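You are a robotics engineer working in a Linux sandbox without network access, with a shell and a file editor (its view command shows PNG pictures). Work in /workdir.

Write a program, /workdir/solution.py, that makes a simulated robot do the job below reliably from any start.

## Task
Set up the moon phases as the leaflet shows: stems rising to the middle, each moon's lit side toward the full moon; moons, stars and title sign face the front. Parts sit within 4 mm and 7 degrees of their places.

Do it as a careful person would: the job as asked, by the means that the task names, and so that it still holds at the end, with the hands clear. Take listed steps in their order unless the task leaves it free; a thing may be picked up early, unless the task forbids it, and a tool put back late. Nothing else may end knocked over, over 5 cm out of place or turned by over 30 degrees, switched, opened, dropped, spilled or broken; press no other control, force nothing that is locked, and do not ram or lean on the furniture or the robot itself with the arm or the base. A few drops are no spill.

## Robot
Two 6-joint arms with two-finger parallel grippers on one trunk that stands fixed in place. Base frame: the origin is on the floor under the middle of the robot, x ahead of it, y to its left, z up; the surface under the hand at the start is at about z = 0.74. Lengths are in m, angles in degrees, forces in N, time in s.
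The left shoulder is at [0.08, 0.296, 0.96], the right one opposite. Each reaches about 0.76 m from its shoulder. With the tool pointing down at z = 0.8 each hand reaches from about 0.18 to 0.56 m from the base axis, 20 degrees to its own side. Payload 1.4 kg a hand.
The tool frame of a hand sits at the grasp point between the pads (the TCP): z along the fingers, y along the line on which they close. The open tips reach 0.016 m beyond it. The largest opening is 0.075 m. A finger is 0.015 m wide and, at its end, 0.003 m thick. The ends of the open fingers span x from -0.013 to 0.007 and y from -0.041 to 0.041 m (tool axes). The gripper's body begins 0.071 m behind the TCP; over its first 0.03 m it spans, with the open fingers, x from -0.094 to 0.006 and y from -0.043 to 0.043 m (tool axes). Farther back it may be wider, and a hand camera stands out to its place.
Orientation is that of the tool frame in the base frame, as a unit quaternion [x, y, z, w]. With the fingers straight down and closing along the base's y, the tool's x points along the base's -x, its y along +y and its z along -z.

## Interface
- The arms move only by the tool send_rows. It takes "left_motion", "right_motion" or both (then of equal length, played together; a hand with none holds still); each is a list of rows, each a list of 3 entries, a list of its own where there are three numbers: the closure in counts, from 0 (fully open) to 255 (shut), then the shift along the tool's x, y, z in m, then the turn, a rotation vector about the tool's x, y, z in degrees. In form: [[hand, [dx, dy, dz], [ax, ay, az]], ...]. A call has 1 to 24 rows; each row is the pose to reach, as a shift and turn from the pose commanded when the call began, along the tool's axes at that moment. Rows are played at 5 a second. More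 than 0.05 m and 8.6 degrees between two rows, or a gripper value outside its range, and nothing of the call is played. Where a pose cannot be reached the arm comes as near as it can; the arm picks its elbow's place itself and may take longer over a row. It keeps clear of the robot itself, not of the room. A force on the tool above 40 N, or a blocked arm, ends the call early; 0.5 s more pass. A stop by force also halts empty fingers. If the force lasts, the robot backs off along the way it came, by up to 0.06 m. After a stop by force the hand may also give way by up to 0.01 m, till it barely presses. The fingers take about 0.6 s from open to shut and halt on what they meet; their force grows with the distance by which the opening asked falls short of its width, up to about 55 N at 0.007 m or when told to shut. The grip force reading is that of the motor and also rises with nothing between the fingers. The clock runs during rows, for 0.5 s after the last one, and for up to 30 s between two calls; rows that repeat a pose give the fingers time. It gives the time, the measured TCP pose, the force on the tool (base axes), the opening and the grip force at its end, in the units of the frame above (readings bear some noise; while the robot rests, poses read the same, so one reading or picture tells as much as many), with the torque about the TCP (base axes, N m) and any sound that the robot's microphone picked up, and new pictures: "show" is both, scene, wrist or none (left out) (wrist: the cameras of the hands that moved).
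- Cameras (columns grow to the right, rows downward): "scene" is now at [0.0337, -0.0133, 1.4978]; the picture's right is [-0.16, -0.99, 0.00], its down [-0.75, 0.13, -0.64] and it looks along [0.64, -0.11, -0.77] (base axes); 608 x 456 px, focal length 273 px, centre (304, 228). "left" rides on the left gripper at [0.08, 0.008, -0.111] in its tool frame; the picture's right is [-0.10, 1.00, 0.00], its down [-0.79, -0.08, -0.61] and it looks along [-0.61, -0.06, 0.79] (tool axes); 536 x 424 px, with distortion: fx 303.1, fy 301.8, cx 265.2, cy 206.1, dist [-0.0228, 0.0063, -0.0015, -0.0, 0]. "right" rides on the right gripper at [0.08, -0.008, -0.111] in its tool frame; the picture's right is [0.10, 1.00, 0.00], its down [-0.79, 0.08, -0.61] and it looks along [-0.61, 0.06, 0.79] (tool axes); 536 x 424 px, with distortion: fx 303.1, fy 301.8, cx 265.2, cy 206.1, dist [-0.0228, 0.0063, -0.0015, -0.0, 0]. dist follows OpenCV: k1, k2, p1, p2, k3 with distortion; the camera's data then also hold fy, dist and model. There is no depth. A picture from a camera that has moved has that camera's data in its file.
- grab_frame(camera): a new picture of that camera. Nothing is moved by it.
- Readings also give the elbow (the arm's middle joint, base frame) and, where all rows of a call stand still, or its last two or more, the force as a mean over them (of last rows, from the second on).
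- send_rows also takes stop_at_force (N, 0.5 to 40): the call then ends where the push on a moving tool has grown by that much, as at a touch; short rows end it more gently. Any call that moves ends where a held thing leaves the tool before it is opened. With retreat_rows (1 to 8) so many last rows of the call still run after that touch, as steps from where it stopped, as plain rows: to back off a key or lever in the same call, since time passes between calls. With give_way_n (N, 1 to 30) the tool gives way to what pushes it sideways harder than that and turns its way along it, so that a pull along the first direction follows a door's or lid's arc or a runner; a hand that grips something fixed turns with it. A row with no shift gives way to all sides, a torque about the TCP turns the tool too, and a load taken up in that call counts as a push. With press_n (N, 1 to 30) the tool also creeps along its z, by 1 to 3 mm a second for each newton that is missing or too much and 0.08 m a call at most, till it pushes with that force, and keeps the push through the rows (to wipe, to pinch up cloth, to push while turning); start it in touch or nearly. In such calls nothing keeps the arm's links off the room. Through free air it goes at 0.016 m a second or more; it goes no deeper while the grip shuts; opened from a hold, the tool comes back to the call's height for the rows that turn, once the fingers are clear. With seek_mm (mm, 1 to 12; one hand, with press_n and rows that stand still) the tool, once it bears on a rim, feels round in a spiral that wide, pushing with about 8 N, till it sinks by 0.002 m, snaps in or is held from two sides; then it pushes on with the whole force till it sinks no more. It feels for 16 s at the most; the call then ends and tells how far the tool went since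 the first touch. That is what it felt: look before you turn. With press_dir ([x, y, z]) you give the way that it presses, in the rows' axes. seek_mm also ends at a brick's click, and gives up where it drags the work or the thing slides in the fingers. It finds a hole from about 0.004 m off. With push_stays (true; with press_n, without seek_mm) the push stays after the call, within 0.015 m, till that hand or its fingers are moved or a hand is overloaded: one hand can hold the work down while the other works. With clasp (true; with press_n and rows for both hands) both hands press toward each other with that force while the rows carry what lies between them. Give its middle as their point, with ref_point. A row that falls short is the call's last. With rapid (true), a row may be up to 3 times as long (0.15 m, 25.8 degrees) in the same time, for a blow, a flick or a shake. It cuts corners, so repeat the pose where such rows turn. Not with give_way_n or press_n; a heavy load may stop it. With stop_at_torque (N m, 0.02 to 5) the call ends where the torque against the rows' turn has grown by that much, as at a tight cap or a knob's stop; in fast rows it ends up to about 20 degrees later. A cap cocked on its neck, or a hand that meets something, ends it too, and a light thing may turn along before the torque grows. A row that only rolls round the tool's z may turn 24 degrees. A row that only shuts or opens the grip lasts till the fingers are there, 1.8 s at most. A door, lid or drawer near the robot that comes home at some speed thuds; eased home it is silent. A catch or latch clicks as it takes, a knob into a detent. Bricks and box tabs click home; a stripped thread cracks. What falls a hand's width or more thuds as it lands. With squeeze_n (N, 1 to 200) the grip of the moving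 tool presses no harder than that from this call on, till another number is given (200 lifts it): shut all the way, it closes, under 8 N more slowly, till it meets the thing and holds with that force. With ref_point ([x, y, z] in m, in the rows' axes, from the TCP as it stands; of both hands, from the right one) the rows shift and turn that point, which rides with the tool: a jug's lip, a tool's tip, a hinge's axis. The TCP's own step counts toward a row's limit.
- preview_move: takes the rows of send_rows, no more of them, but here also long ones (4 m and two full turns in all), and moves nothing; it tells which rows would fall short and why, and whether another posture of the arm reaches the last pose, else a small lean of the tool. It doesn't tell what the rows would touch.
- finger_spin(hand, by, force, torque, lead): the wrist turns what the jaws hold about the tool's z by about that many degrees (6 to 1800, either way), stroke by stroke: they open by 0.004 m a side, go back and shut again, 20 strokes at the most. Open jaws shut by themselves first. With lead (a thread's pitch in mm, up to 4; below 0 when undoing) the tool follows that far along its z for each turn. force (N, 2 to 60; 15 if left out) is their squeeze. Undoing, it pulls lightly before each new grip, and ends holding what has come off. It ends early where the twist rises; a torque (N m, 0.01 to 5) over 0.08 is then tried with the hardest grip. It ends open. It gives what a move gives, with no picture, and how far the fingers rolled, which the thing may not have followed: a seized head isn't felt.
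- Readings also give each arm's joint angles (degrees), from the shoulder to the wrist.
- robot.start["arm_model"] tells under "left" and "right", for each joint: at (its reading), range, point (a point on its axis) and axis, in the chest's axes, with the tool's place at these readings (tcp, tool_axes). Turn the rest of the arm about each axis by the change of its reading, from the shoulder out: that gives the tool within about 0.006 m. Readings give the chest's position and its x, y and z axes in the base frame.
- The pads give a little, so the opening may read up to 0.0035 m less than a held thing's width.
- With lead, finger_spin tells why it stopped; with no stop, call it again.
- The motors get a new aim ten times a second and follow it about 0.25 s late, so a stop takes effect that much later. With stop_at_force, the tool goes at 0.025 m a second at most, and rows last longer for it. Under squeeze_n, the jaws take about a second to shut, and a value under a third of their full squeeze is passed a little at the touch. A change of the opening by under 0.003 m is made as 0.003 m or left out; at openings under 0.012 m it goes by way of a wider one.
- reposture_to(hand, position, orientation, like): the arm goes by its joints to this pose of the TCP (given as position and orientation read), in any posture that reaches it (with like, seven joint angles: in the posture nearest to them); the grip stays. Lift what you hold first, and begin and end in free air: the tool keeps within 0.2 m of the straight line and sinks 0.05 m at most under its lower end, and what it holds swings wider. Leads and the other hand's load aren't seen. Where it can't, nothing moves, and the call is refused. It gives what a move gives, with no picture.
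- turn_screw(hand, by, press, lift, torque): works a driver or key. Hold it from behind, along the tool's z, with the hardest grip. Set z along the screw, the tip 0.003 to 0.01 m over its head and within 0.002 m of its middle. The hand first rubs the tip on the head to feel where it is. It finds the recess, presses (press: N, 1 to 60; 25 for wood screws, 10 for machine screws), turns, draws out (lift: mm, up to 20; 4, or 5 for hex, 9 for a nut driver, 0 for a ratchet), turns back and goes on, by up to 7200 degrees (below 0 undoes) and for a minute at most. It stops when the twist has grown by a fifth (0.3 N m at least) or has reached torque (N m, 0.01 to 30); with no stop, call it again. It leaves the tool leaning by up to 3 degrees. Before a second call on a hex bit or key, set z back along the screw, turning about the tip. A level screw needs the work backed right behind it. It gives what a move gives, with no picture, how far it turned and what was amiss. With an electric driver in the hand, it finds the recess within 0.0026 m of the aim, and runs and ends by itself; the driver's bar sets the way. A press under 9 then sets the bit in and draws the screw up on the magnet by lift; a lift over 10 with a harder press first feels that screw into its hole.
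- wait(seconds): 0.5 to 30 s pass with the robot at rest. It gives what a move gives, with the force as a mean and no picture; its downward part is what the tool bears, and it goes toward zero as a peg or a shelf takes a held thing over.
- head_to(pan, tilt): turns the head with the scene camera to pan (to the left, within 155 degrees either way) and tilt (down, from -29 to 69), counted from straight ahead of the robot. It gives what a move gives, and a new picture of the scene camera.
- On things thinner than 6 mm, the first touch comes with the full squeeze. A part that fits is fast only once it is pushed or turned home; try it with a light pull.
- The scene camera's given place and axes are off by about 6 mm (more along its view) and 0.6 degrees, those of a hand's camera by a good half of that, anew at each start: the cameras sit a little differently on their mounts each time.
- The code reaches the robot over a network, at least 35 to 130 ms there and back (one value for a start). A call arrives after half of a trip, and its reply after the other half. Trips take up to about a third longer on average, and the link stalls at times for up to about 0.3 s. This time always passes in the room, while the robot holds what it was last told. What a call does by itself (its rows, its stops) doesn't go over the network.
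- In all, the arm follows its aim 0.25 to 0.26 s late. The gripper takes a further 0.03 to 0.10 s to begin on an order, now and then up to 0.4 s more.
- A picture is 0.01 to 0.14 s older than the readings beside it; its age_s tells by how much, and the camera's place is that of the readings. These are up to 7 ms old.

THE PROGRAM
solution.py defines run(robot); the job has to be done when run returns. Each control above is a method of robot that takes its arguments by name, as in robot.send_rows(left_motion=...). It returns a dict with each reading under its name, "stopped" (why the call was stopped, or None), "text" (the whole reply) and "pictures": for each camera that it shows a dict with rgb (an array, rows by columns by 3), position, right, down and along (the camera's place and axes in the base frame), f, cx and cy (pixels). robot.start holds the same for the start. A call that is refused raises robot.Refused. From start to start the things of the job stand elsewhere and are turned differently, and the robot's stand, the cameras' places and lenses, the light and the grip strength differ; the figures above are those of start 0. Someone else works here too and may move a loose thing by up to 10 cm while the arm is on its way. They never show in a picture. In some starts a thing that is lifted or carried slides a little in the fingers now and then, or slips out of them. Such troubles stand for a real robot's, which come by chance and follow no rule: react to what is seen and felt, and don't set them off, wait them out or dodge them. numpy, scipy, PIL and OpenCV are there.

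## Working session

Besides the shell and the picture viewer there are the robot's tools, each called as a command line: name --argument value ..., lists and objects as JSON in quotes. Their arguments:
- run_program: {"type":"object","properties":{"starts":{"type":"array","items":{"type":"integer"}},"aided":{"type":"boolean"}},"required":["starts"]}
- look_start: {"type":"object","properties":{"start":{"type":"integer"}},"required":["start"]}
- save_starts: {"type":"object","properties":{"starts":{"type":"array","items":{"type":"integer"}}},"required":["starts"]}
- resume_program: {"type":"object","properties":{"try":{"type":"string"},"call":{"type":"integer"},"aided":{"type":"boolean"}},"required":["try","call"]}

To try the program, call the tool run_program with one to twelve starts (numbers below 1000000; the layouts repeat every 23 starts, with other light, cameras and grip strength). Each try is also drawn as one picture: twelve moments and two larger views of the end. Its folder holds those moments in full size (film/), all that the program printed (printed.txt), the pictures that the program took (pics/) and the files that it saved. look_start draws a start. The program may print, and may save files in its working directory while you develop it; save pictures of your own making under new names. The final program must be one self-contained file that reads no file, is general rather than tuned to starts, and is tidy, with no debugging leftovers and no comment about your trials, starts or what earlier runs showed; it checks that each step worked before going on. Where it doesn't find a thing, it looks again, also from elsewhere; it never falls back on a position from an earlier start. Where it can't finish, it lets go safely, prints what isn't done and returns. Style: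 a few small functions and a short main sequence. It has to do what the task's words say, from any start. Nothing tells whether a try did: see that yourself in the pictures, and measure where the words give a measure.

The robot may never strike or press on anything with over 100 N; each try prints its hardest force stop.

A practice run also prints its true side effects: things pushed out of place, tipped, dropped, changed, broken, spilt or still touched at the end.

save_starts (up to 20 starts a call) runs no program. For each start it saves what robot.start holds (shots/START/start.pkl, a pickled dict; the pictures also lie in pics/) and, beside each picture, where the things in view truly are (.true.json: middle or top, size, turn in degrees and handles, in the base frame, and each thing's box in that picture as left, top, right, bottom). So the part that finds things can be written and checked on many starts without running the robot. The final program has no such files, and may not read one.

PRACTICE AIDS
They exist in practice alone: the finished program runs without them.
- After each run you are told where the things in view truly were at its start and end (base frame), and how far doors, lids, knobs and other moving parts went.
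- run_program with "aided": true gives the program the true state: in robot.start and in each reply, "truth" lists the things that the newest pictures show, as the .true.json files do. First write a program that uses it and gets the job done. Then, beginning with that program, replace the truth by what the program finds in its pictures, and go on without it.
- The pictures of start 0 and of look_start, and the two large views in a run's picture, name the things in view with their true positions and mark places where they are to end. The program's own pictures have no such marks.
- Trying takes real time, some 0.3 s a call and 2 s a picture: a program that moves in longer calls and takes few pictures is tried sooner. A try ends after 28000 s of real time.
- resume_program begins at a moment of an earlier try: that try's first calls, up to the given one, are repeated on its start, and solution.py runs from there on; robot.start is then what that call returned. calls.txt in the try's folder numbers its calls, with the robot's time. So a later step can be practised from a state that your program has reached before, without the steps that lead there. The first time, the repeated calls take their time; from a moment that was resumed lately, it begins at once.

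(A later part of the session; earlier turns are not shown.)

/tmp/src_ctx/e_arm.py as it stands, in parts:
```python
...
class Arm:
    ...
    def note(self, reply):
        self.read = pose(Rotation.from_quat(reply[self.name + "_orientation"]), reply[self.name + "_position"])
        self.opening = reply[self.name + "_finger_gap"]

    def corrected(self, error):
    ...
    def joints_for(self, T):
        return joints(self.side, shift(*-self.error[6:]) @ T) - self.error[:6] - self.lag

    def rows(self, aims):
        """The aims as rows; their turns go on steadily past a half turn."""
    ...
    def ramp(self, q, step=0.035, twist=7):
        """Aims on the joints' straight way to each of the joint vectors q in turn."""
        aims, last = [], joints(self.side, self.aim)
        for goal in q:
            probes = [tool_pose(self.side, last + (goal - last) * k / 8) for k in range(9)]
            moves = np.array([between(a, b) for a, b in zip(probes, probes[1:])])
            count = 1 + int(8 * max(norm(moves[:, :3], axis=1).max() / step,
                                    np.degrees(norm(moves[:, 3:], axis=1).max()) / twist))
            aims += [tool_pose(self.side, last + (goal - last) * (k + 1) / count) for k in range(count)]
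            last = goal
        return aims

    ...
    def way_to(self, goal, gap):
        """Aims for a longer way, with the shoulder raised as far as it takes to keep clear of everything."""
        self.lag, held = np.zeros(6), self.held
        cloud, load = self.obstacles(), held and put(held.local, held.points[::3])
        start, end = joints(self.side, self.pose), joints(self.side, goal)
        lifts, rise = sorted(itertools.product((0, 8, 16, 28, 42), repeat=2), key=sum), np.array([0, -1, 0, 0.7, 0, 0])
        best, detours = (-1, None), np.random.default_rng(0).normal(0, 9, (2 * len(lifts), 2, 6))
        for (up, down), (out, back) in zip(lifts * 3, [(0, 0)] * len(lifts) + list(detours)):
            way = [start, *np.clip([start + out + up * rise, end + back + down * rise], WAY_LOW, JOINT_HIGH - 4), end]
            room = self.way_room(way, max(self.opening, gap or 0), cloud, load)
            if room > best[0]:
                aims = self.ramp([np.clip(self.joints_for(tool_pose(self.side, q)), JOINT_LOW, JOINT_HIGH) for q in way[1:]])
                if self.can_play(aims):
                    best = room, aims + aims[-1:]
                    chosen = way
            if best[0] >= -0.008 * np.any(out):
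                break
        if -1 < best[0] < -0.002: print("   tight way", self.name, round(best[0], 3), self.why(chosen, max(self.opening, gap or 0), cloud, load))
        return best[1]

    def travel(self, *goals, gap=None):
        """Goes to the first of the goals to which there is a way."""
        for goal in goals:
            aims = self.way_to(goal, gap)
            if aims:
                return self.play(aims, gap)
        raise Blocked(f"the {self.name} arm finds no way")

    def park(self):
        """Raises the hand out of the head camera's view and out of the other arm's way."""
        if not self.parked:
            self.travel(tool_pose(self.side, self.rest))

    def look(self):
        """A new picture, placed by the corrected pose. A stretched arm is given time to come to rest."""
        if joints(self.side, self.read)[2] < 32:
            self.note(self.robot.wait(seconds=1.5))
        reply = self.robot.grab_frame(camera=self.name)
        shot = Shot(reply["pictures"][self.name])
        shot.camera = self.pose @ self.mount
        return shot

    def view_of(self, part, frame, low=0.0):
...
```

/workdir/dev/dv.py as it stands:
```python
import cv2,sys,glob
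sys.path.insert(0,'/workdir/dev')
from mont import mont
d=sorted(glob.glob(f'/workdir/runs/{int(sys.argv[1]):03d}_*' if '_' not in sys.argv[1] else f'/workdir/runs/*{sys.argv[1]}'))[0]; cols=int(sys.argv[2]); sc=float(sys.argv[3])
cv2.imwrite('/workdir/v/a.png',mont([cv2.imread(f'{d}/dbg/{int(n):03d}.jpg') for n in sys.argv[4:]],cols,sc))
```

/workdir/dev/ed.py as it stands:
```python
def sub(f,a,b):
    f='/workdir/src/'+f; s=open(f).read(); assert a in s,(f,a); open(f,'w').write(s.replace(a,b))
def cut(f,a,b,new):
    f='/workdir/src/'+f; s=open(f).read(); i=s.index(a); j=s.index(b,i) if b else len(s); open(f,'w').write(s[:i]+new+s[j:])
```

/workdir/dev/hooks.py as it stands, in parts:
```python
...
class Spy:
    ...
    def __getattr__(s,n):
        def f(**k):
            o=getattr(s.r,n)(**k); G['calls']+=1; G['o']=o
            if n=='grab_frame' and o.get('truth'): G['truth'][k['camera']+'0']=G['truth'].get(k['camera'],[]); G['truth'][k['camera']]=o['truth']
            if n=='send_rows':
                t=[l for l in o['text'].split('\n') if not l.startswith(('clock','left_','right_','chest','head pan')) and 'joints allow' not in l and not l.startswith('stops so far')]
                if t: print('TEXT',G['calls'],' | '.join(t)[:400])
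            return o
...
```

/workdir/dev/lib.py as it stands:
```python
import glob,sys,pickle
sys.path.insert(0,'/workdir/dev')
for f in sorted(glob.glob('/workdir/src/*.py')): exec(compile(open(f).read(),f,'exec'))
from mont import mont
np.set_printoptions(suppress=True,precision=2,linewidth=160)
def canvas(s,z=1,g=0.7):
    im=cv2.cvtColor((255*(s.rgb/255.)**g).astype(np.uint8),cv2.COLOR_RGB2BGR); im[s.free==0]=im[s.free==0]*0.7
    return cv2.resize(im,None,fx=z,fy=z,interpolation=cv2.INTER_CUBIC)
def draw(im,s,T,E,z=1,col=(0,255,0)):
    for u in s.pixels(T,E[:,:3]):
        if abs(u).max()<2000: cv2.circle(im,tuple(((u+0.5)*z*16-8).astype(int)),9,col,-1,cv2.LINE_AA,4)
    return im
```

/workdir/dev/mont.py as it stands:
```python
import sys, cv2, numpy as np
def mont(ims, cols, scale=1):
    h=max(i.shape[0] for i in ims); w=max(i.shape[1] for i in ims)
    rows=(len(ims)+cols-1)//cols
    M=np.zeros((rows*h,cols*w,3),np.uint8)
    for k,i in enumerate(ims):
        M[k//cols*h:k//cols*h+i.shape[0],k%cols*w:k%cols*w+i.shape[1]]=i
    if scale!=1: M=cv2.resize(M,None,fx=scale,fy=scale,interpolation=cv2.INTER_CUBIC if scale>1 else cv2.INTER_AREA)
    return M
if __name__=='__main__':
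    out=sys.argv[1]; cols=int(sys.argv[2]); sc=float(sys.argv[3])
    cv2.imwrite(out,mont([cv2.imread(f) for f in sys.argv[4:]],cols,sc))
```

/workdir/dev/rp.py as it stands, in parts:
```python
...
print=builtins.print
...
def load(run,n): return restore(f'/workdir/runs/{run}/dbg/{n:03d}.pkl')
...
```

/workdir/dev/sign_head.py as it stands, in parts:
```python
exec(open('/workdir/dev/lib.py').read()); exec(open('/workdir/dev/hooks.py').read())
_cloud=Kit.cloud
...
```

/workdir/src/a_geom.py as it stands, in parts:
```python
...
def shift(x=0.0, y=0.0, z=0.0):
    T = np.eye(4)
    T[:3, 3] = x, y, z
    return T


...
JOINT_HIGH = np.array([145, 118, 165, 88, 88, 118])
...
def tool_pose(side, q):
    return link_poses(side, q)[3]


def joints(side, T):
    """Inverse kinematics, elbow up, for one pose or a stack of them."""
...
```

```bash
cd /workdir && cat > dev/t30.py <<'E'
exec(open('/workdir/dev/rp.py').read())
run=sys.argv[1]
for n in map(int,sys.argv[2:]):
    j=load(run,n); a=[a for a in j.arms if a.name==j.last[0]][0]
    q=joints(a.side,a.read); print(n,a.name[0],'call',j.last[1],'q',q.round(0),'lag',(q-joints(a.side,a.aim)).round(1),'d',((a.read-a.aim)[:3,3]*1000).round(0),'err',a.error[:6].round(1))
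E
python dev/t30.py 067_start245 2 4 6 8 10 12 14 16 18 20 60 100 129 130 131 132 133 138 139 140 141 142 143 150 151 152 153 154 155 157 158 160 161 162 163 164 165 166 200 230 260; sed -n '476,484p' runs/067_start245/calls.txt | cut -c1-200
```

```text
2 l call 9 q [ 0. 30. 85. 55.  0.  1.] lag [ 0.2 -0.5  0.4  0.5  0.2  0.1] d [-4.  1.  2.] err [0. 0. 0. 0. 0. 0.]
4 r call 13 q [-15.  17. 107.  36.  -0.  -0.] lag [-0.1 -0.2 -0.6  0.5  0.2  0. ] d [ 2. -1.  4.] err [0. 0. 0. 0. 0. 0.]
6 l call 19 q [  0.   7. 124.  22.  -2.  -0.] lag [-0.  -0.1  0.2  0.1  0.1  0.3] d [-1. -0. -0.] err [ 0.7 -0.4 -0.2 -1.7  2.4  1.9]
8 r call 31 q [ 17.  61.  51.  66. -32. -84.] lag [ 0.1 -0.9  1.3 -0.4  0.6  0.9] d [-2. -1.  1.] err [-0.3  0.5 -0.3  0.5  2.4  0.1]
10 r call 35 q [ 19.  66.  54.  56. -34. -82.] lag [-0.2 -0.4  0.3 -0.1  0.2 -0.2] d [ 2. -2.  2.] err [ 1.3  0.4 -0.5 -0.1  4.   1.4]
12 r call 42 q [ 20.  66.  53.  56. -34. -81.] lag [ 0.1  0.  -0.7  0.6  0.3  0. ] d [1. 0. 2.] err [ 1.3  0.4 -0.5 -0.1  3.9  1.2]
14 l call 67 q [-31.  57.  64.  51. -10. -80.] lag [ 0.2  0.5 -0.6  0.2 -0.3  0.1] d [ 2.  2. -2.] err [-0.3  0.7 -1.7 -2.5  2.1  1.6]
16 l call 72 q [-31.  60.  63.  49. -10. -80.] lag [ 0.7  0.7 -1.3  0.7  0.3  0.5] d [ 4.  3. -0.] err [-0.4  0.6 -1.8 -2.6  2.3  1.7]
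18 r call 106 q [ 46.  60.  53.  65.  -2. -78.] lag [ 0.3  0.5 -1.4  0.1  0.5  1.6] d [2. 4. 2.] err [-0.3  0.5 -0.3  0.5  2.4  0.1]
20 r call 110 q [ 45.  62.  60.  57.  -4. -80.] lag [ 0.4 -0.2 -0.7 -0.3  0.8  1.4] d [3. 4. 5.] err [-0.1  0.9 -0.5  1.1  3.9 -0.2]
60 r call 255 q [46. 38. 80. 40.  3. 14.] lag [ 0.8  0.2 -0.2 -0.4  1.3  1.4] d [-1.  4. -0.] err [ 1.1  1.2 -1.3  1.   2.9  1.2]
100 r call 385 q [-16.  24. 114.  25.  -6. -11.] lag [ 0.1 -2.1  2.7 -1.9 -0.4  1.3] d [-4.  4.  3.] err [ 0.5  1.4 -1.7  1.2  2.8  0.8]
129 l call 482 q [ 6. 42. 86. 35.  4. 11.] lag [ 1.7  0.4  6.  -5.5  0.9  2. ] d [-14.  11. -28.] err [ 0.2 -0.4  0.7 -3.3  1.2  2.1]
130 l call 484 q [ 5. 45. 86. 31.  1.  7.] lag [ 1.6  0.2  6.3 -6.3  0.8  1.7] d [-12.  11. -27.] err [ 0.1  0.   1.1 -2.9  2.2  1.1]
131 l call 486 q [ 3. 48. 80. 34. -1.  3.] lag [ 1.4 -0.2  7.  -6.6  0.6  1.6] d [-12.  11. -28.] err [ 0.2  0.   1.1 -2.9  2.1  1.1]
132 l call 501 q [  0.  51.  65.  64. -22. -86.] lag [ 1.1 -2.9 11.3 -8.4  0.4  1.6] d [-15.   8. -26.] err [-0.2 -0.1 -0.6 -1.5  2.3  1. ]
133 l call 503 q [  1.  52.  64.  62. -22. -82.] lag [ 0.4 -3.5  7.3 -5.1 -0.1  1.5] d [-8.  4. -3.] err [-0.3 -0.1 -0.6 -1.3  2.7  1.4]
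138 l call 529 q [ -6.  52.  68.  60. -37. -88.] lag [ 1.1 -1.9  9.8 -8.2  0.5  1.8] d [-13.   9. -27.] err [-0.4 -0.  -0.5 -1.4  2.3  1.1]
139 l call 531 q [ -5.  52.  70.  58. -37. -83.] lag [ 0.7 -2.1  9.  -6.5  0.5  1.7] d [-17.   6. -22.] err [-0.4  0.2 -0.5 -1.6  2.3  0.9]
140 l call 533 q [ -3.  56.  64.  60. -37. -83.] lag [ 1.  -2.9 11.6 -8.3  0.4  2.1] d [-18.   9. -26.] err [-0.7  0.1 -0.5 -1.6  2.1  1. ]
141 l call 553 q [ 7. 47. 76. 43.  5. 20.] lag [ 1.4 -0.2  7.  -5.8  0.2  0.9] d [-14.  10. -28.] err [-0.2 -0.1 -0.6 -1.5  2.3  1. ]
142 l call 555 q [ 6. 50. 76. 39.  5. 20.] lag [ 1.5  0.2  6.2 -5.5  0.3  1.7] d [-13.  12. -28.] err [-0.2  0.  -0.6 -1.5  2.   1.4]
143 l call 557 q [ 5. 52. 72. 39.  4. 16.] lag [ 1.4 -0.2  7.  -6.3  0.6  1.5] d [-12.  11. -28.] err [-0.2  0.  -0.6 -1.5  2.2  1.4]
150 l call 603 q [ 6. 45. 81. 37.  0.  7.] lag [ 1.5  0.9  6.  -5.6  0.3  1.4] d [-13.  11. -32.] err [-0.4  0.1 -0.6 -1.4  2.4  1.2]
151 l call 605 q [ 6. 48. 81. 34. -0.  2.] lag [ 1.4  0.4  6.  -5.5  0.7  1.6] d [-14.  10. -28.] err [-0.3  0.1 -0.4 -1.7  2.1  1.3]
152 l call 607 q [ 4. 51. 74. 35. -1.  0.] lag [ 1.4  0.   6.6 -6.1  0.9  1.6] d [-12.  10. -28.] err [-0.3  0.1 -0.4 -1.6  2.2  1.3]
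153 l call 609 q [ 4. 51. 74. 35. -2.  0.] lag [ 1.3  0.   6.6 -6.4  0.6  1.5] d [-11.  10. -28.] err [-0.3  0.1 -0.4 -1.7  2.5  1.3]
154 l call 615 q [-44.  38.  72.  60. -19. -56.] lag [ 0.2 -4.2 13.7 -9.3  0.9  0.5] d [-13.  11. -29.] err [-0.4  0.1 -0.4 -1.7  2.6  1.3]
155 l call 619 q [-44.  38.  72.  60. -19. -56.] lag [ 0.2 -4.2 13.7 -9.3  0.9  0.5] d [-13.  11. -29.] err [-0.5  1.3 -1.  -2.1  1.8  1.5]
157 l call 641 q [-44.  37.  73.  60. -18. -55.] lag [ 0.  -3.8 12.4 -7.8  0.7  0.2] d [-15.  12. -27.] err [-0.2 -0.1 -0.6 -1.5  2.3  1. ]
158 l call 645 q [-44.  37.  73.  60. -18. -55.] lag [ 0.  -3.8 12.4 -7.8  0.7  0.2] d [-15.  12. -27.] err [-0.6  0.1 -0.5 -1.5  1.8  1.3]
160 l call 674 q [  3.  27. 107.  41. -26. -74.] lag [ 1.7  0.3  6.3 -7.1  0.4  2.2] d [-13.  10. -27.] err [-0.2 -0.1 -0.6 -1.5  2.3  1. ]
161 l call 676 q [  4.  28. 106.  41. -24. -73.] lag [ 0.7 -2.   4.3 -3.3  1.5  2.9] d [-11.  -0.  -5.] err [-0.3 -0.2 -0.3 -1.6  2.7  1.3]
162 l call 678 q [  5.  31. 102.  40. -26. -73.] lag [ 0.8 -4.   3.3 -2.5  0.9  3.5] d [-4.  3. 13.] err [-0.4 -0.2 -0.3 -1.7  2.9  1.4]
163 l call 680 q [  6.  34.  98.  44. -25. -71.] lag [ 0.1 -5.5  3.   1.4  0.8  3.1] d [-12.  -2.  24.] err [-0.1 -0.2  0.1 -1.6  2.4  0.2]
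164 l call 695 q [  5.  29.  99.  44. -24. -69.] lag [ 0.2  0.5  0.5 -1.7 -0.3 -0.2] d [ 3.  3. -4.] err [-0.2 -0.1 -0.6 -1.5  2.3  1. ]
165 l call 697 q [  6.  33.  98.  41. -25. -71.] lag [-0.2  0.5 -0.  -1.7 -0.4 -0.4] d [ 7.  1. -2.] err [-0.6 -0.1 -0.5 -1.5  2.9  1.1]
166 l call 699 q [  8.  35.  99.  37. -25. -69.] lag [-0.2  0.6 -0.1 -1.9 -0.8 -0.3] d [ 7.  2. -3.] err [-0.8 -0.1 -0.5 -1.5  2.3  1.2]
200 l call 818 q [-39.  38.  75.  67.  12.  78.] lag [ 0.3  0.4  0.5 -2.5 -1.1 -0.1] d [ 9. -0. -6.] err [-0.4  1.6 -2.3 -1.5  0.9  1.3]
230 r call 911 q [ 47. -14. 122.  49.  18.  42.] lag [ 2.3 -0.3  0.4 -0.2  1.9  2.8] d [-4.  6. -0.] err [ 0.4 -0.1 -0.6  0.9  3.9  0.1]
260 l call 1003 q [-25.  13. 112.  37.  21.  46.] lag [-0.1  1.5  1.5 -3.4 -1.4 -0. ] d [  5.   1. -15.] err [ 0.4  3.3 -3.6 -1.5  1.2  2.2]
476 621.0 s preview_move
477 621.2 s preview_move
478 625.8 s send_rows
479 627.6 s send_rows
480 627.8 s preview_move
481 631.6 s send_rows
482 631.6 s grab_frame
483 633.4 s send_rows
484 633.5 s grab_frame
```

```bash
cd /workdir && cat > dev/t31.py <<'E'
exec(open('/workdir/dev/rp.py').read())
run=sys.argv[1]; last=None
for n in range(int(sys.argv[2]),int(sys.argv[3])):
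    j=load(run,n); a=j.arms[int(sys.argv[4])]
    q=joints(a.side,a.read); t=f"{a.name[0]} q {q.round(0)} lag {(q-joints(a.side,a.aim)).round(1)} d {((a.read-a.aim)[:3,3]*1000).round(0)}"
    if t!=last: print(n,'call',j.last[1],t)
    last=t
E
python dev/t31.py 067_start245 95 131 0; sed -n '425,478p' runs/067_start245/calls.txt | awk '{printf "%s:%s ",$1,substr($4,1,5)}'; echo; grep -rh "joints allow" runs/*/printed.txt runs/*/dbg/log.txt 2>/dev/null | cut -c1-400 | sort | uniq -c | sort -rn | head -5; grep -h "out of reach" runs/*/dbg/log.txt | grep TEXT | cut -c1-400 | head -3
```

```text
95 call 366 l q [-13. -23. 146.  44.  24.  56.] lag [ 2.4 -0.6  6.1 -3.8  0.8  3.2] d [-11.  10. -25.]
99 call 383 l q [ 27. -16. 104.  75.  -0.   3.] lag [ 3.7 -2.1  7.7 -5.   0.8  3.7] d [-10.  12. -26.]
105 call 401 l q [-46.  19. 108.  27.  -8. -15.] lag [ 0.1 -1.   7.7 -5.7  0.7  0.1] d [-14.  12. -27.]
115 call 433 l q [ 27. -18. 104.  76.  -1.   3.] lag [ 3.9 -2.4  8.1 -5.3  0.8  3.7] d [-10.  12. -27.]
121 call 452 l q [13. 34. 90. 64. 37. 98.] lag [ 1.7  0.4  5.8 -4.3 -0.8  2. ] d [-14.  11. -27.]
129 call 482 l q [ 6. 42. 86. 35.  4. 11.] lag [ 1.7  0.4  6.  -5.5  0.9  2. ] d [-14.  11. -28.]
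130 call 484 l q [ 5. 45. 86. 31.  1.  7.] lag [ 1.6  0.2  6.3 -6.3  0.8  1.7] d [-12.  11. -27.]
425:send_ 426:send_ 427:grab_ 428:grab_ 429:previ 430:send_ 431:previ 432:send_ 433:grab_ 434:send_ 435:grab_ 436:send_ 437:grab_ 438:send_ 439:send_ 440:grab_ 441:send_ 442:grab_ 443:send_ 444:previ 445:previ 446:previ 447:send_ 448:send_ 449:grab_ 450:previ 451:send_ 452:grab_ 453:grab_ 454:send_ 455:send_ 456:send_ 457:send_ 458:send_ 459:send_ 460:grab_ 461:grab_ 462:send_ 463:send_ 464:send_ 465:send_ 466:send_ 467:send_ 468:send_ 469:grab_ 470:grab_ 471:send_ 472:send_ 473:grab_ 474:grab_ 475:previ 476:previ 477:previ 478:send_ 
      1 right joints allow a turn about the tool's z of: [90.0, -40.0]
      1 right joints allow a turn about the tool's z of: [60.0, 0.0]
      1 right joints allow a turn about the tool's z of: [40.0, -60.0]
      1 right joints allow a turn about the tool's z of: [180.0, -60.0]
      1 right joints allow a turn about the tool's z of: [120.0, -120.0]
TEXT 2 clock: 706.0 | left_position: [0.4276, 0.135, 0.8899] | left_orientation: [-0.629, 0.777, -0.007, 0.004] | left_ft_force: [-0.1, 0.2, 0.0] | left_moment: [-0.04, 0.0, 0.01] | left_finger_gap: 0.0088 | left_finger_force: 52.9 | left_joint angles: [18.0, 28.8, 0.0, 88.9, 61.3, 90.0, 95.9] | left_elbow: [0.2, 0.255, 1.191] | right_position: [0.2797, 0.0632, 1.0161] | right_orientation: [-0.081
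TEXT 565 right hand out of reach, approached as far as the arm can: row 3 (row 3: joint 4 at its end (1 is at the shoulder); short by 0.011 m and 0.0 degrees)
TEXT 566 left hand out of reach, approached as far as the arm can: row 11 (row 11: joint 4 at its end (1 is at the shoulder); short by 0.019 m and 0.0 degrees)
```

```bash
cd /workdir && python dev/t31.py 067_start245 10 96 0 | cut -c1-120; grep -n "TEXT\|tight way" runs/067_start245/dbg/log.txt | head -5 | cut -c1-200
```

```text
10 call 35 l q [ 22. -13.  95.  81.  -3.  -2.] lag [-0.4  0.1  0.6 -0.5 -0.6 -0.6] d [ 1. -0. -3.]
13 call 65 l q [-32.  53.  66.  51. -10. -80.] lag [ 0.3  0.7 -1.2  0.7 -0.1  0.1] d [ 3.  2. -1.]
14 call 67 l q [-31.  57.  64.  51. -10. -80.] lag [ 0.2  0.5 -0.6  0.2 -0.3  0.1] d [ 2.  2. -2.]
15 call 69 l q [-31.  60.  64.  48. -10. -80.] lag [ 0.2  0.1  0.3 -0.2 -0.5 -0.2] d [ 1.  3. -2.]
16 call 72 l q [-31.  60.  63.  49. -10. -80.] lag [ 0.7  0.7 -1.3  0.7  0.3  0.5] d [ 4.  3. -0.]
17 call 74 l q [-31.  60.  63.  48. -10. -80.] lag [ 0.6  0.7 -1.2  0.2  0.1  0.2] d [ 6.  2. -0.]
18 call 106 l q [ 25. -18. 104.  75.  -2.   2.] lag [ 3.5 -3.1  9.3 -6.1  0.9  3.7] d [-10.  10. -30.]
22 call 136 l q [ 25. -17. 103.  76.  -1.   2.] lag [ 4.1 -2.6  8.2 -5.4  1.4  4.2] d [ -9.  12. -26.]
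29 call 159 l q [-31.  -7. 135.  25.  -4.  -5.] lag [ 1.1 -1.5  6.9 -5.3  1.1  1.2] d [-12.  11. -23.]
39 call 185 l q [ 25. -15. 102.  75.  -2.   1.] lag [ 3.3 -2.   8.5 -5.9  0.3  3.3] d [ -8.  13. -29.]
44 call 203 l q [-39.  19. 144. -29.   9.   7.] lag [ 0.5  3.2  4.8 -7.7  0.4  0.1] d [-11.  12. -26.]
54 call 231 l q [ 28. -17. 104.  74.   1.   4.] lag [ 3.8 -2.   8.2 -5.5  1.3  3.9] d [ -8.  11. -29.]
61 call 258 l q [-22. -16. 143.  24.  -1.  -1.] lag [ 2.  -0.5  6.5 -5.5  1.4  1.9] d [ -9.  11. -26.]
69 call 282 l q [ 27. -16. 103.  76.  -1.   2.] lag [ 3.  -2.8  8.9 -5.8  0.5  2.9] d [-10.   9. -29.]
76 call 303 l q [-44.  10. 118.  26. -11. -19.] lag [ 0.2 -0.9  7.2 -5.9  1.   0.3] d [-12.  10. -26.]
84 call 326 l q [ 27. -16. 103.  76.  -1.   3.] lag [ 3.3 -2.2  8.9 -5.9  0.3  3.2] d [ -9.  11. -31.]
89 call 343 l q [-13. -23. 146.  44.  24.  56.] lag [ 2.4 -0.6  6.1 -3.8  0.8  3.2] d [-11.  10. -25.]
24:TEXT 50 stopped in row 6 (right hand): the arm was blocked; the commanded pose is now the measured one
53:TEXT 92 left hand out of reach, approached as far as the arm can: row 1 (row 1: joint 4 at its end (1 is at the shoulder); short by 0.0 m and 5.0 degrees)
186:   tight way left -0.004 clear 0.018 at 0.0 arms 0.058 fix in travel
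217:   tight way left -0.005 clear 0.014 at 0.0 arms 0.087 fix in travel
273:   tight way left -0.007 clear 0.012 at 1.3 arms 0.054 fix in travel
```

```bash
cd /workdir && sed -n '10,62p' runs/067_start245/dbg/log.txt | sed 's/  */ /g; s/\(\.[0-9][0-9]\)[0-9]*/\1/g' | cut -c1-330; sed -n '88,100p' runs/067_start245/calls.txt
```

```text
 [10] r stand q 0.73 [ 0.7 -3.8 -0.7 -0.1 -0. -0. ]
 [10] r grasp [-5.2 -0.8 0.5 -0.1 0. -0. ]
 [11] r stand q 0.76 [-0.8 2.2 0.7 0.1 -0.1 -0.1]
 [11] r grasp [ 2.9 -0.2 0.2 -0. 0.1 0.4]
 opening 0.06
 [12] r stand q 0.75 [-0.1 1.6 -0.4 0. 0.1 -0.1]
 [12] r in hand [ 3.8 0. -1.2 -0.1 0.1 0.4]
 slide [ 0.97 0.54 -0.14] [0. 0. 0.]
 slide [3.21 7.77 3.42] [ 0.58 0.32 -0.08]
 slide [ 5.72 7.81 -0.49] [2.5 4.98 1.97]
 slide [11.29 1.75 -2.6 ] [5.94 9.67 1.67]
 slide [11.38 -3.94 -2.27] [12.71 10.72 0.11]
 slide [13.24 9.34 -0.73] [19.54 8.35 -1.25]
 slide [32.36 24.85 -2.11] [27.48 13.96 -1.68]
TEXT 50 stopped in row 6 (right hand): the arm was blocked; the commanded pose is now the measured one
SETBACK right arm: stopped in row 6 (right hand): the arm was blocked; the commanded pose is now the measured one
route 31 138.45 [0.5 0.01] 46.85 [ 0.41 -0.05] -93.14
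 [13] l stand q 0.91 [ 0.8 0. -3.7 1.2 -0.4 0.5]
 [14] l stand q 0.79 [-0.3 -0.5 0.6 0.3 0.1 0.1]
 [14] l grasp [ 1.8 0.4 23.6 -0.1 0.2 0. ]
 [15] l stand q 0.79 [ 0.5 -0.8 0.5 0.1 -0. 0.1]
 [15] l grasp [ 0.5 -1. 0.1 0.1 0.2 0.2]
 [16] l stand q 0.82 [ 1. 1.7 -0.4 -0.1 -0.1 -0.2]
 [16] l grasp [ 1.3 -0.9 -0.8 0.2 -0.2 0.3]
 opening 0.06
 [17] l stand q 0.81 [ 0.1 -0.1 -0. 0. 0.1 0.1]
 [17] l in hand [ 1.3 1.5 -1.1 -0.2 -0. 0.4]
 slide [-0.36 -0.37 -0.31] [0. 0. 0.]
 slide [25.93 8.97 -1.14] [-0.21 -0.22 -0.18]
 slide [15.77 15.14 1.03] [15.34 5.16 -0.87]
 slide [-3.4 -8.74 0.93] [24.81 14.25 -0.25]
 slide [-21.24 -20.09 -4.63] [22.77 9.01 0.31]
 slide [-7.22 -5.93 2.37] [10.03 -3.04 -2.47]
 slide [-2.45 -6.91 -2.79] [ 5.69 -6.6 -1.05]
 slide [ 3.88 -4.68 -2.32] [ 4.23 -10.75 -2.72]
 slide [ 6.36 -5.8 -1.84] [ 6.55 -13.56 -4.11]
 slide [ 6.29 -5.64 -2.55] [ 10.37 -17.04 -5.21]
 slide [ 6.11 -2. -1.81] [ 14.14 -20.42 -6.74]
 slide [ 14.68 -11.13 -0.49] [ 17.81 -21.62 -7.83]
 slide [ 4.22 -22.3 -0.55] [ 26.61 -28.3 -8. ]
 slide [ 3.91 -20.34 0.63] [ 29.15 -35. -8. ]
 slide [ 3.53 -20.19 0.62] [ 31.5 -35. -7.62]
 slide [ 3.08 -19.57 0.46] [ 33.61 -35. -7.25]
TEXT 92 left hand out of reach, approached as far as the arm can: row 1 (row 1: joint 4 at its end (1 is at the shoulder); short by 0.0 m and 5.0 degrees)
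SETBACK left arm: a pose is out of reach
route 6 10.33 [0.44 0.02] -54.70 [ 0.39 -0.03] -79.70
 [18] r stand q 0.88 [-2.3 0.8 0.5 -0.4 1.5 -0.5]
 [19] r stand q 0.81 [-1.4 1.6 0.6 -0.1 0.1 -0.1]
 [19] r grasp [ 4.1 6.2 31. -1.3 -0.8 -0.8]
 [20] r stand q 0.80 [ 0.7 -0.2 0.2 -0.1 0.3 -0.1]
 [20] r grasp [-1. -0.8 0.2 0.2 -0.2 -0. ]
 opening 0.06
 [21] r stand q 0.83 [-0.3 -0.2 0.2 -0. -0. -0.1]
88 123.1 s send_rows
89 124.1 s send_rows
90 125.2 s send_rows
91 127.0 s send_rows
92 128.8 s send_rows
93 129.7 s send_rows
94 130.9 s send_rows
95 132.3 s send_rows
96 133.3 s send_rows
97 133.4 s preview_move
98 138.0 s send_rows
99 139.2 s send_rows
100 140.3 s head_to
```

```bash
cd /workdir && grep -n "JOINT_LOW\|JOINT_HIGH" src/a_geom.py && cat > solution.py <<'E'
exec(open('/workdir/dev/lib.py').read())
def run(robot):
    job=Job(robot); a=job.arms[0]
    def send(aims,tag):
        r=robot.send_rows(**a.rows(aims)); a.note(r); a.aim=aims[-1]
        t=[l for l in r['text'].split('\n') if not l.startswith(('clock','left_','right_','chest','head pan','stops so')) and 'joints allow' not in l]
        q=joints(1,a.read); print(tag,'lag',(q-joints(1,a.aim)).round(1),'d',((a.read-a.aim)[:3,3]*1000).round(0),r['stopped'],' | '.join(t)[:200]); return r
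    q0=np.array([10,0,70,70,0,0.]); r=send(a.ramp([q0,q0]),'start'); print([k for k in r])
    for over in (3,7,15):
        q=q0.copy(); q[3]=JOINT_HIGH[3]+over
        send(a.ramp([q]),f'over {over}'); send([a.aim]*2,'stay'); send(a.ramp([q0,q0]),'back')
    q=q0.copy(); q[3]=JOINT_HIGH[3]+12
    send(a.ramp([q,q0,q0]),'through')
    T=tool_pose(1,q0); far=[shift(0.04*k,0,0)@T for k in range(1,13)]
    send(far,'far'); send(far[::-1]+[T,T],'back')
    r=robot.reposture_to(hand='left',position=T[:3,3].tolist(),orientation=Rotation.from_matrix(T[:3,:3]).as_quat().tolist(),like=list(r['left_joint angles'])); a.note(r); a.aim=T
    print('reposture',((a.read-a.aim)[:3,3]*1000).round(1),[l for l in r['text'].split('\n') if not l.startswith(('left_','right_','chest','head pan','stops so'))])
    send([T,T],'stay')
    for k in range(3):
        r=robot.reposture_to(hand='left',position=T[:3,3].tolist(),orientation=Rotation.from_matrix(T[:3,:3]).as_quat().tolist(),like=list(r['left_joint angles'])); a.note(r)
        print('reposture',((a.read-a.aim)[:3,3]*1000).round(1),r['clock'])
E
```

```text
111:JOINT_LOW = np.array([-145, -88, 14, -88, -88, -118])
112:JOINT_HIGH = np.array([145, 118, 165, 88, 88, 118])
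```

run_program --starts '[245]' --aided true

```text
start 245: the program ran to its end; ended at 27 s after 18 calls; force stops 0; side effects: none; picture: runs/071_start245/film.png
truly, at the start (base frame, m): slate stand middle [0.522, -0.041, 0.753], turned 103.0 degrees; shortest stem middle [0.428, -0.392, 0.769], turned 87.0 degrees; crescent moon middle [0.474, 0.272, 0.783], turned -97.0 degrees; short stem middle [0.496, -0.341, 0.78], turned 87.0 degrees; half moon middle [0.6, 0.312, 0.783], turned 83.0 degrees; tall stem middle [0.554, -0.455, 0.791], turned 87.0 degrees; gibbous moon middle [0.423, 0.348, 0.783], turned -97.0 degrees; tallest stem middle [0.557, -0.4, 0.802], turned 87.0 degrees; full moon middle [0.542, 0.334, 0.783], turned -97.0 degrees; tall stem middle [0.489, -0.451, 0.791], turned 87.0 degrees; gibbous moon middle [0.533, 0.255, 0.783], turned 83.0 degrees; short stem middle [0.561, -0.345, 0.78], turned 87.0 degrees; half moon middle [0.413, 0.269, 0.783], turned 83.0 degrees; shortest stem middle [0.431, -0.337, 0.769], turned 87.0 degrees; crescent moon middle [0.484, 0.351, 0.783], turned -97.0 degrees; star pin middle [0.424, -0.447, 0.772], turned -93.0 degrees
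truly, at the end (base frame, m): slate stand middle [0.522, -0.041, 0.753], turned 103.0 degrees; shortest stem middle [0.428, -0.392, 0.769], turned 87.0 degrees; crescent moon middle [0.474, 0.272, 0.783], turned -97.0 degrees; short stem middle [0.496, -0.341, 0.78], turned 87.0 degrees; half moon middle [0.6, 0.312, 0.783], turned 83.0 degrees; tall stem middle [0.554, -0.455, 0.791], turned 87.0 degrees; gibbous moon middle [0.423, 0.348, 0.783], turned -97.0 degrees; tallest stem middle [0.557, -0.4, 0.802], turned 87.0 degrees; full moon middle [0.542, 0.334, 0.783], turned -97.0 degrees; tall stem middle [0.489, -0.451, 0.791], turned 87.0 degrees; gibbous moon middle [0.533, 0.255, 0.783], turned 83.0 degrees; short stem middle [0.561, -0.345, 0.78], turned 87.0 degrees; half moon middle [0.413, 0.269, 0.783], turned 83.0 degrees; shortest stem middle [0.431, -0.337, 0.769], turned 87.0 degrees; crescent moon middle [0.484, 0.351, 0.783], turned -97.0 degrees; star pin middle [0.424, -0.447, 0.772], turned -93.0 degrees
start lag [ 0.2 -0.1  0.5  0.2 -0.   0.6] d [-2.  2. -3.] None 
['stopped', 'text', 'clock', 'left_position', 'left_orientation', 'left_ft_force', 'left_moment', 'left_finger_gap', 'left_finger_force', 'left_joint angles', 'left_elbow', 'right_position', 'right_orientation', 'right_ft_force', 'right_moment', 'right_finger_gap', 'right_finger_force', 'right_joint angles', 'right_elbow', "left joints allow a turn about the tool's z of", 'chest position', 'chest axes', 'head pan, tilt', 'truth', 'pictures']
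over 3 lag [ 0.  -0.8  1.3 -3.9 -0.1  0.1] d [12.  3.  1.] None left hand out of reach, approached as far as the arm can: row 4 (row 4: joint 4 at its end (1 is at the shoulder); short by 0.011 m and 3.0 degrees)
stay lag [ 0.1 -0.7  1.3 -3.9  0.   0.2] d [12.  3.  1.] None 
back lag [ 0.1 -0.2 -0.  -2.2 -0.1  0.1] d [7. 2. 6.] None 
over 7 lag [-0.2 -0.2  0.4 -7.7 -0.1 -0.3] d [31.  4.  4.] None left hand out of reach, approached as far as the arm can: row 4 (row 4: joint 4 at its end (1 is at the shoulder); short by 0.018 m and 4.0 degrees)
stay lag [-0.2 -0.2  0.4 -7.7 -0.1 -0.3] d [31.  4.  4.] None 
back lag [-0.2 -0.9  1.5 -7.5 -0.1 -0. ] d [22.  3. 14.] None 
over 15 lag [ -0.3  -1.3   2.5 -16.   -0.1  -0.4] d [59.  9. -0.] None left hand out of reach, approached as far as the arm can: row 5 (row 5: joint 4 at its end (1 is at the shoulder); short by 0.027 m and 7.0 degrees)
stay lag [ -0.3  -1.3   2.5 -16.   -0.1  -0.4] d [59.  9. -0.] None 
back lag [ -0.2  -1.6   2.6 -14.7   0.    0.1] d [41.  6. 31.] None 
through lag [  0.1  -0.8   1.3 -14.1   0.1   0.2] d [44.  8. 32.] None 
far lag [  4.1 -25.9   4.8   8.6   2.5   3.8] d [-344.    9.   44.] None left hand out of reach, approached as far as the arm can: row 3 (row 3: the arm can't take that pose from this posture; short by 0.026 m and 0.0 degrees)
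back lag [ 63.1 -47.5  38.4  15.9  45.   49. ] d [-225.   11.  -38.] None left hand out of reach, approached as far as the arm can: row 11 (row 11: joint 4 at its end (1 is at the shoulder); short by 0.03 m and 0.0 degrees)
reposture [-7.8  0.4 -1.9] ['clock: 23.7']
stay lag [ 0.3 -0.2 -0.1  1.4  0.9  0.8] d [-6. -1. -1.] None 
reposture [-5.5 -1.1 -1.2] 25.5
reposture [-5.5 -1.2 -1.2] 26.3
reposture [-5.5 -1.2 -1.1] 27.1
```

```bash
cd /workdir && python - <<'E'
exec(open('dev/ed.py').read())
sub('e_arm.py','''        self.opening = reply[self.name + "_finger_gap"]
''','''        self.opening, self.angles = reply[self.name + "_finger_gap"], reply[self.name + "_joint angles"]
''')
sub('e_arm.py','''        for goal in q:
            probes''','''        for goal in np.clip(q, JOINT_LOW + 0.5, JOINT_HIGH - 0.5):
            probes''')
sub('e_arm.py','''aims = self.ramp([np.clip(self.joints_for(tool_pose(self.side, q)), JOINT_LOW, JOINT_HIGH) for q in way[1:]])''',
'''aims = self.ramp([self.joints_for(tool_pose(self.side, q)) for q in way[1:]])''')
sub('e_arm.py','''            self.travel(tool_pose(self.side, self.rest))
''','''            self.travel(tool_pose(self.side, self.rest))
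            if abs(joints(self.side, self.read) - joints(self.side, self.aim)).max() > 3:
                self.restate_aim()

    def restate_aim(self):
        """Rows are relative, so one that fell short leaves the robot's aim off this one for good; an absolute move mends that."""
        print("   restate", self.name, joints(self.side, self.read) - joints(self.side, self.aim))
        with suppress(self.robot.Refused):
            self.note(self.robot.reposture_to(hand=self.name, position=self.aim[:3, 3].tolist(), like=list(self.angles),
                                              orientation=Rotation.from_matrix(self.aim[:3, :3]).as_quat().tolist()))
''')
E
python dev/t31.py 067_start237 10 200 1 | awk 'NR%6==0' | cut -c1-120;  python dev/t31.py 067_start237 10 200 0 | awk 'NR%6==0' | cut -c1-120; grep -n "SETBACK\|TEXT" runs/067_start237/dbg/log.txt | cut -c1-200
```

```text
16 call 78 r q [ 39.  18. 113.  25.  -2.  -1.] lag [-0.1  0.6 -0.4  0.6 -0.1  0.1] d [-1. -1. -3.]
29 call 117 r q [-18.  43.  69.  48.  -1.   5.] lag [-0.2 -0.7  0.7 -0.4 -0.1 -0.3] d [-1. -1.  2.]
38 call 150 r q [ 32.  23. 120.  18.  -2.   3.] lag [ 0.1 -0.7  0.1  0.5  0.3  0.1] d [-0. -0.  4.]
46 call 171 r q [-14.  59.  56.  37.  -2.  -1.] lag [ 0.1 -0.3 -0.5  0.4  0.1  0.2] d [2. 0. 5.]
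57 call 213 r q [-6. 37. 83. 45. -1.  7.] lag [-0.1 -0.2 -0.  -0.   0.2  0.2] d [ 1. -1.  2.]
66 call 237 r q [ 25.  20. 119.  26.  -0.   6.] lag [ 0.3 -0.  -0.3  0.3  0.5  0.5] d [0. 1. 1.]
76 call 264 r q [-3. 53. 68. 40. -2. -0.] lag [-0.2 -0.7  0.7  0.2 -0.3  0.1] d [-3. -1.  2.]
85 call 289 r q [ 49.  37.  89.  36.  -6. -10.] lag [ 0.2 -0.5 -0.   0.2  0.4  0.2] d [-0.  1.  3.]
94 call 320 r q [-16.  40.  95.  29.   1.   6.] lag [ 0.1 -0.5  0.2 -0.1  0.1  0.1] d [1. 1. 3.]
104 call 352 r q [ 17.  22. 125.  20.   2.  17.] lag [ 0.2 -0.7 -0.4  1.1  0.5  0.1] d [1. 0. 5.]
112 call 372 r q [-11.  35. 105.  25.  -1.   2.] lag [ 0.1 -0.3 -0.   0.2  0.1  0.1] d [1. 0. 2.]
123 call 413 r q [-22. -16.  96.  80.  -2.   3.] lag [ 0.6  0.1 -0.2 -0.2  0.1  0.1] d [2. 2. 1.]
156 call 517 r q [ 31.  17.  98.  57. -14. -55.] lag [-0.4 -0.8  0.2  0.2  0.1 -0.3] d [ 1. -3.  4.]
162 call 544 r q [-23. -16.  96.  80.  -2.   2.] lag [ 0.  -0.   0.  -0.  -0.  -0.1] d [-0.  0. -0.]
183 call 604 r q [-23. -16.  96.  80.  -1.   2.] lag [-0.   0.1 -0.3  0.   0.1 -0.2] d [ 1. -1.  1.]
195 call 637 r q [37. 21. 89. 71. -1.  2.] lag [-0.  -0.4  0.3  0.2 -0.3  0.1] d [-2. -1.  1.]
34 call 133 l q [-44.  14. 140. -21.  16.  14.] lag [ 0.2 -1.1  0.1  0.8  0.1  0. ] d [0. 1. 5.]
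81 call 281 l q [-22. -17. 136.  36.  18.  32.] lag [ 0.7 -0.4 -0.4  0.5  0.3  0.3] d [2. 2. 3.]
124 call 415 l q [  8.  15. 125.  26.   1.   2.] lag [ 0.2 -0.6  0.   0.4  0.4  0.1] d [-0. -0.  3.]
134 call 446 l q [-51.  43.  52.  78. -11. -52.] lag [0.1 0.1 0.1 0.2 0.5 0.2] d [-1.  1. -1.]
143 call 475 l q [-57.  41.  69.  50. -22. -44.] lag [ 0.2 -0.7  0.5 -0.1  0.6  0.2] d [-1.  1.  4.]
152 call 501 l q [-54.  51.  51.  66. -13. -42.] lag [-0.2 -0.6 -0.2  0.4 -0.1 -0. ] d [-1. -1.  6.]
163 call 546 l q [  7.   9. 113.  69.   5. -24.] lag [ 0.4 -0.1  0.3 -0.1  0.4  0.4] d [-1.  1. -1.]
172 call 570 l q [ 22.   7. 123.  62.   3. -11.] lag [ 0.6  0.1 -0.  -0.   0.2  0.4] d [-0.  2. -0.]
178 call 584 l q [ -5.  22. 105.  55.   1.  -7.] lag [ 0.5 -0.8  1.3 -0.5  0.1  0.4] d [-4.  3. -0.]
184 call 606 l q [  8.   9. 113.  69.   5. -24.] lag [ 0.6 -0.1  0.2 -0.1  0.4  0.6] d [-1.  1. -0.]
193 call 630 l q [ 22.   7. 123.  62.   4. -10.] lag [ 0.7  0.3 -0.1 -0.1  0.4  0.6] d [ 0.  2. -1.]
29:TEXT 53 left hand out of reach, approached as far as the arm can: row 5 (row 5: joint 4 at its end (1 is at the shoulder); short by 0.01 m and 0.0 degrees)
30:SETBACK left arm: a pose is out of reach
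31:TEXT 56 left hand out of reach, approached as far as the arm can: row 2 (row 2: joint 4 at its end (1 is at the shoulder); short by 0.012 m and 0.0 degrees)
484:SETBACK the gibbous moon is not where it was
504:SETBACK the gibbous moon is not where it was
522:SETBACK the gibbous moon is not where it was
```

```bash
cd /workdir && sed -n '474,545p' runs/067_start237/dbg/log.txt | grep -v "new spot\|flat " | sed 's/  */ /g; s/\(\.[0-9][0-9]\)[0-9]*/\1/g' | cut -c1-130; python dev/dv.py 067_start237 3 0.55 162 163 164 172 184 197
```

```text
 [158] r stand q 0.88 [ 0.1 0.2 0.2 -0.1 0.1 -0.3]
 [158] r in hand [ 2. -0.5 0.6 -0.3 -0.7 0. ]
 [158] r swing 4.0 [ 0.8 0.8 0. -0.5 -0.4 -4. ]
 [159] r stand q 0.79 [-0.3 0.6 -0.2 0.2 0.1 0.1]
 [159] r swing 0.3 [ 1.6 -1.6 -0. -1. -0.2 -0.3]
 [160] r stand q 0.71 [ 0.2 0.9 -0.8 -0.5 -0.3 0.2]
 [160] r stands [-0.1 -0.1 0.1 0.5 0.3 -2.4]
PART 528 9 gibbous moon
gibbous moon left 0.04 tilt 15 [-0. -0. 0.04] 0 1.15
 [161] l moon rack q 0.56 [ 5.8 -0.9 0.3 0.3 0.1 -0.5]
SETBACK the gibbous moon is not where it was
PART 540 9 gibbous moon
 [162] l moon rack q 0.75 [ 2.3 -0.3 -0.4 -0.3 -0.5 -0.1]
 found gibbous moon 0.65 [247.58 313.97 790.1 ] 4.31 spot [249.94 313.76 791. ]
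 [166] r stand q 0.80 [ 2.6 0.2 -1.2 0.9 0.3 -0. ]
 found gibbous moon 0.37 [326.53 -67.62 763.98] 86.63 spot [ 357.5 -120. 752. ]
 [170] l moon rack q 0.75 [-0.4 -0.1 0.3 0.1 0.1 0.1]
 found gibbous moon 0.61 [246.83 315.53 785.03] 1.98 spot [250.23 313.78 760. ]
 [174] l moon rack q 0.61 [-0.1 -0.2 -0.4 0.2 -0.2 0. ]
 found gibbous moon 0.65 [248.87 313.54 784.65] 3.99 spot [245. 330. 752.]
 [178] l moon rack q 0.61 [-1.1 0.7 -0.7 -0.2 0.4 0. ]
 found gibbous moon 0.36 [451.01 267.72 767.21] 116.00 spot [390. 265. 752.]
 at rest [249.94 313.76 791. ] 0.0
gibbous moon left 0.04 tilt 15 [-0. -0. 0.04] 0 0.85
 [182] l moon rack q 0.59 [-0.3 -0.9 0.8 -0.3 -0.2 0.4]
SETBACK the gibbous moon is not where it was
 tight way left -0.00 clear 0.01 at 1.7 arms 0.43 fix in travel
PART 600 9 gibbous moon
 [183] l moon rack q 0.76 [ 2. -0.1 -0.5 -0.3 -0.5 -0. ]
 found gibbous moon 0.66 [247.25 314.28 788.6 ] 3.11 spot [249.91 313.74 791. ]
 [187] r stand q 0.80 [ 2.4 -0.2 -1. 0.9 0.2 -0.1]
 found gibbous moon 0.43 [326.93 -72.53 754.88] 130.28 spot [ 357.5 -120. 752. ]
 [191] l moon rack q 0.72 [-0.4 -0.5 0.1 0. 0.1 -0. ]
 found gibbous moon 0.62 [245.91 314.63 787.47] 2.97 spot [249.94 313.76 760. ]
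 [195] r stand q 0.83 [-0.6 0.6 -0.2 0.2 0. -0.1]
 found gibbous moon 0.74 [245.83 321.45 788.21] 0.94 spot [362.5 -60. 752. ]
 at rest [249.91 313.74 791. ] 0.0
gibbous moon left 0.04 tilt 30 [-0. -0. 0.04] 0 0.93
 [199] l moon rack q 0.59 [-0.7 1.5 0.4 -0.4 -0.3 0.2]
SETBACK the gibbous moon is not where it was
 tight way left -0.00 clear 0.01 at 1.8 arms 0.37 fix in travel
PART 655 9 gibbous moon
 [200] l moon rack q 0.75 [ 2.3 -0.3 -0.4 -0.4 -0.5 0.1]
 found gibbous moon 0.68 [247.69 314.23 789.17] 5.22 spot [249.92 313.79 791. ]
 at rest [249.92 313.79 791. ] 0.0
gibbous moon left 0.00 tilt 0 [-0. 0. 0.06] 0 0.76
 [204] l moon rack q 0.64 [0.5 1.5 6.5 0.6 2. 1. ]
 [205] l moon rack q 0.65 [-1.3 -0.4 -0.1 -0.1 -0.1 -0.3]
 [205] l grasp [-0.9 0.2 26.5 0.4 0.4 0.9]
 [206] l moon rack q 0.54 [-0.7 0.1 -0.7 -0.1 -0. -0.1]
 [206] l grasp [-2.9 1.3 -0.9 0.6 -0.8 -0.6]
 [207] l moon rack q 0.56 [-0. 0.1 -0.3 0.1 0. -0. ]
 [207] l grasp [ 0.1 -0.3 -0.8 -0.3 0.2 0.5]
 opening 0.00
 [208] l moon rack q 0.63 [ 0.2 0. -0.1 0. -0.1 -0.1]
 [208] l in hand [ 1.2 -0.4 -1.1 -0.2 -0.1 -1.5]
 place -70
 [209] l stand q 0.79 [-8.3 -4.2 -4.2 -1. 0.4 -0.4]
 [210] l stand q 0.81 [ 0. 0.2 -0.3 0. 0. -0. ]
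 [211] r stand q 0.80 [ 1.4 -0.5 -1.9 -0.3 1.4 -0.2]
```

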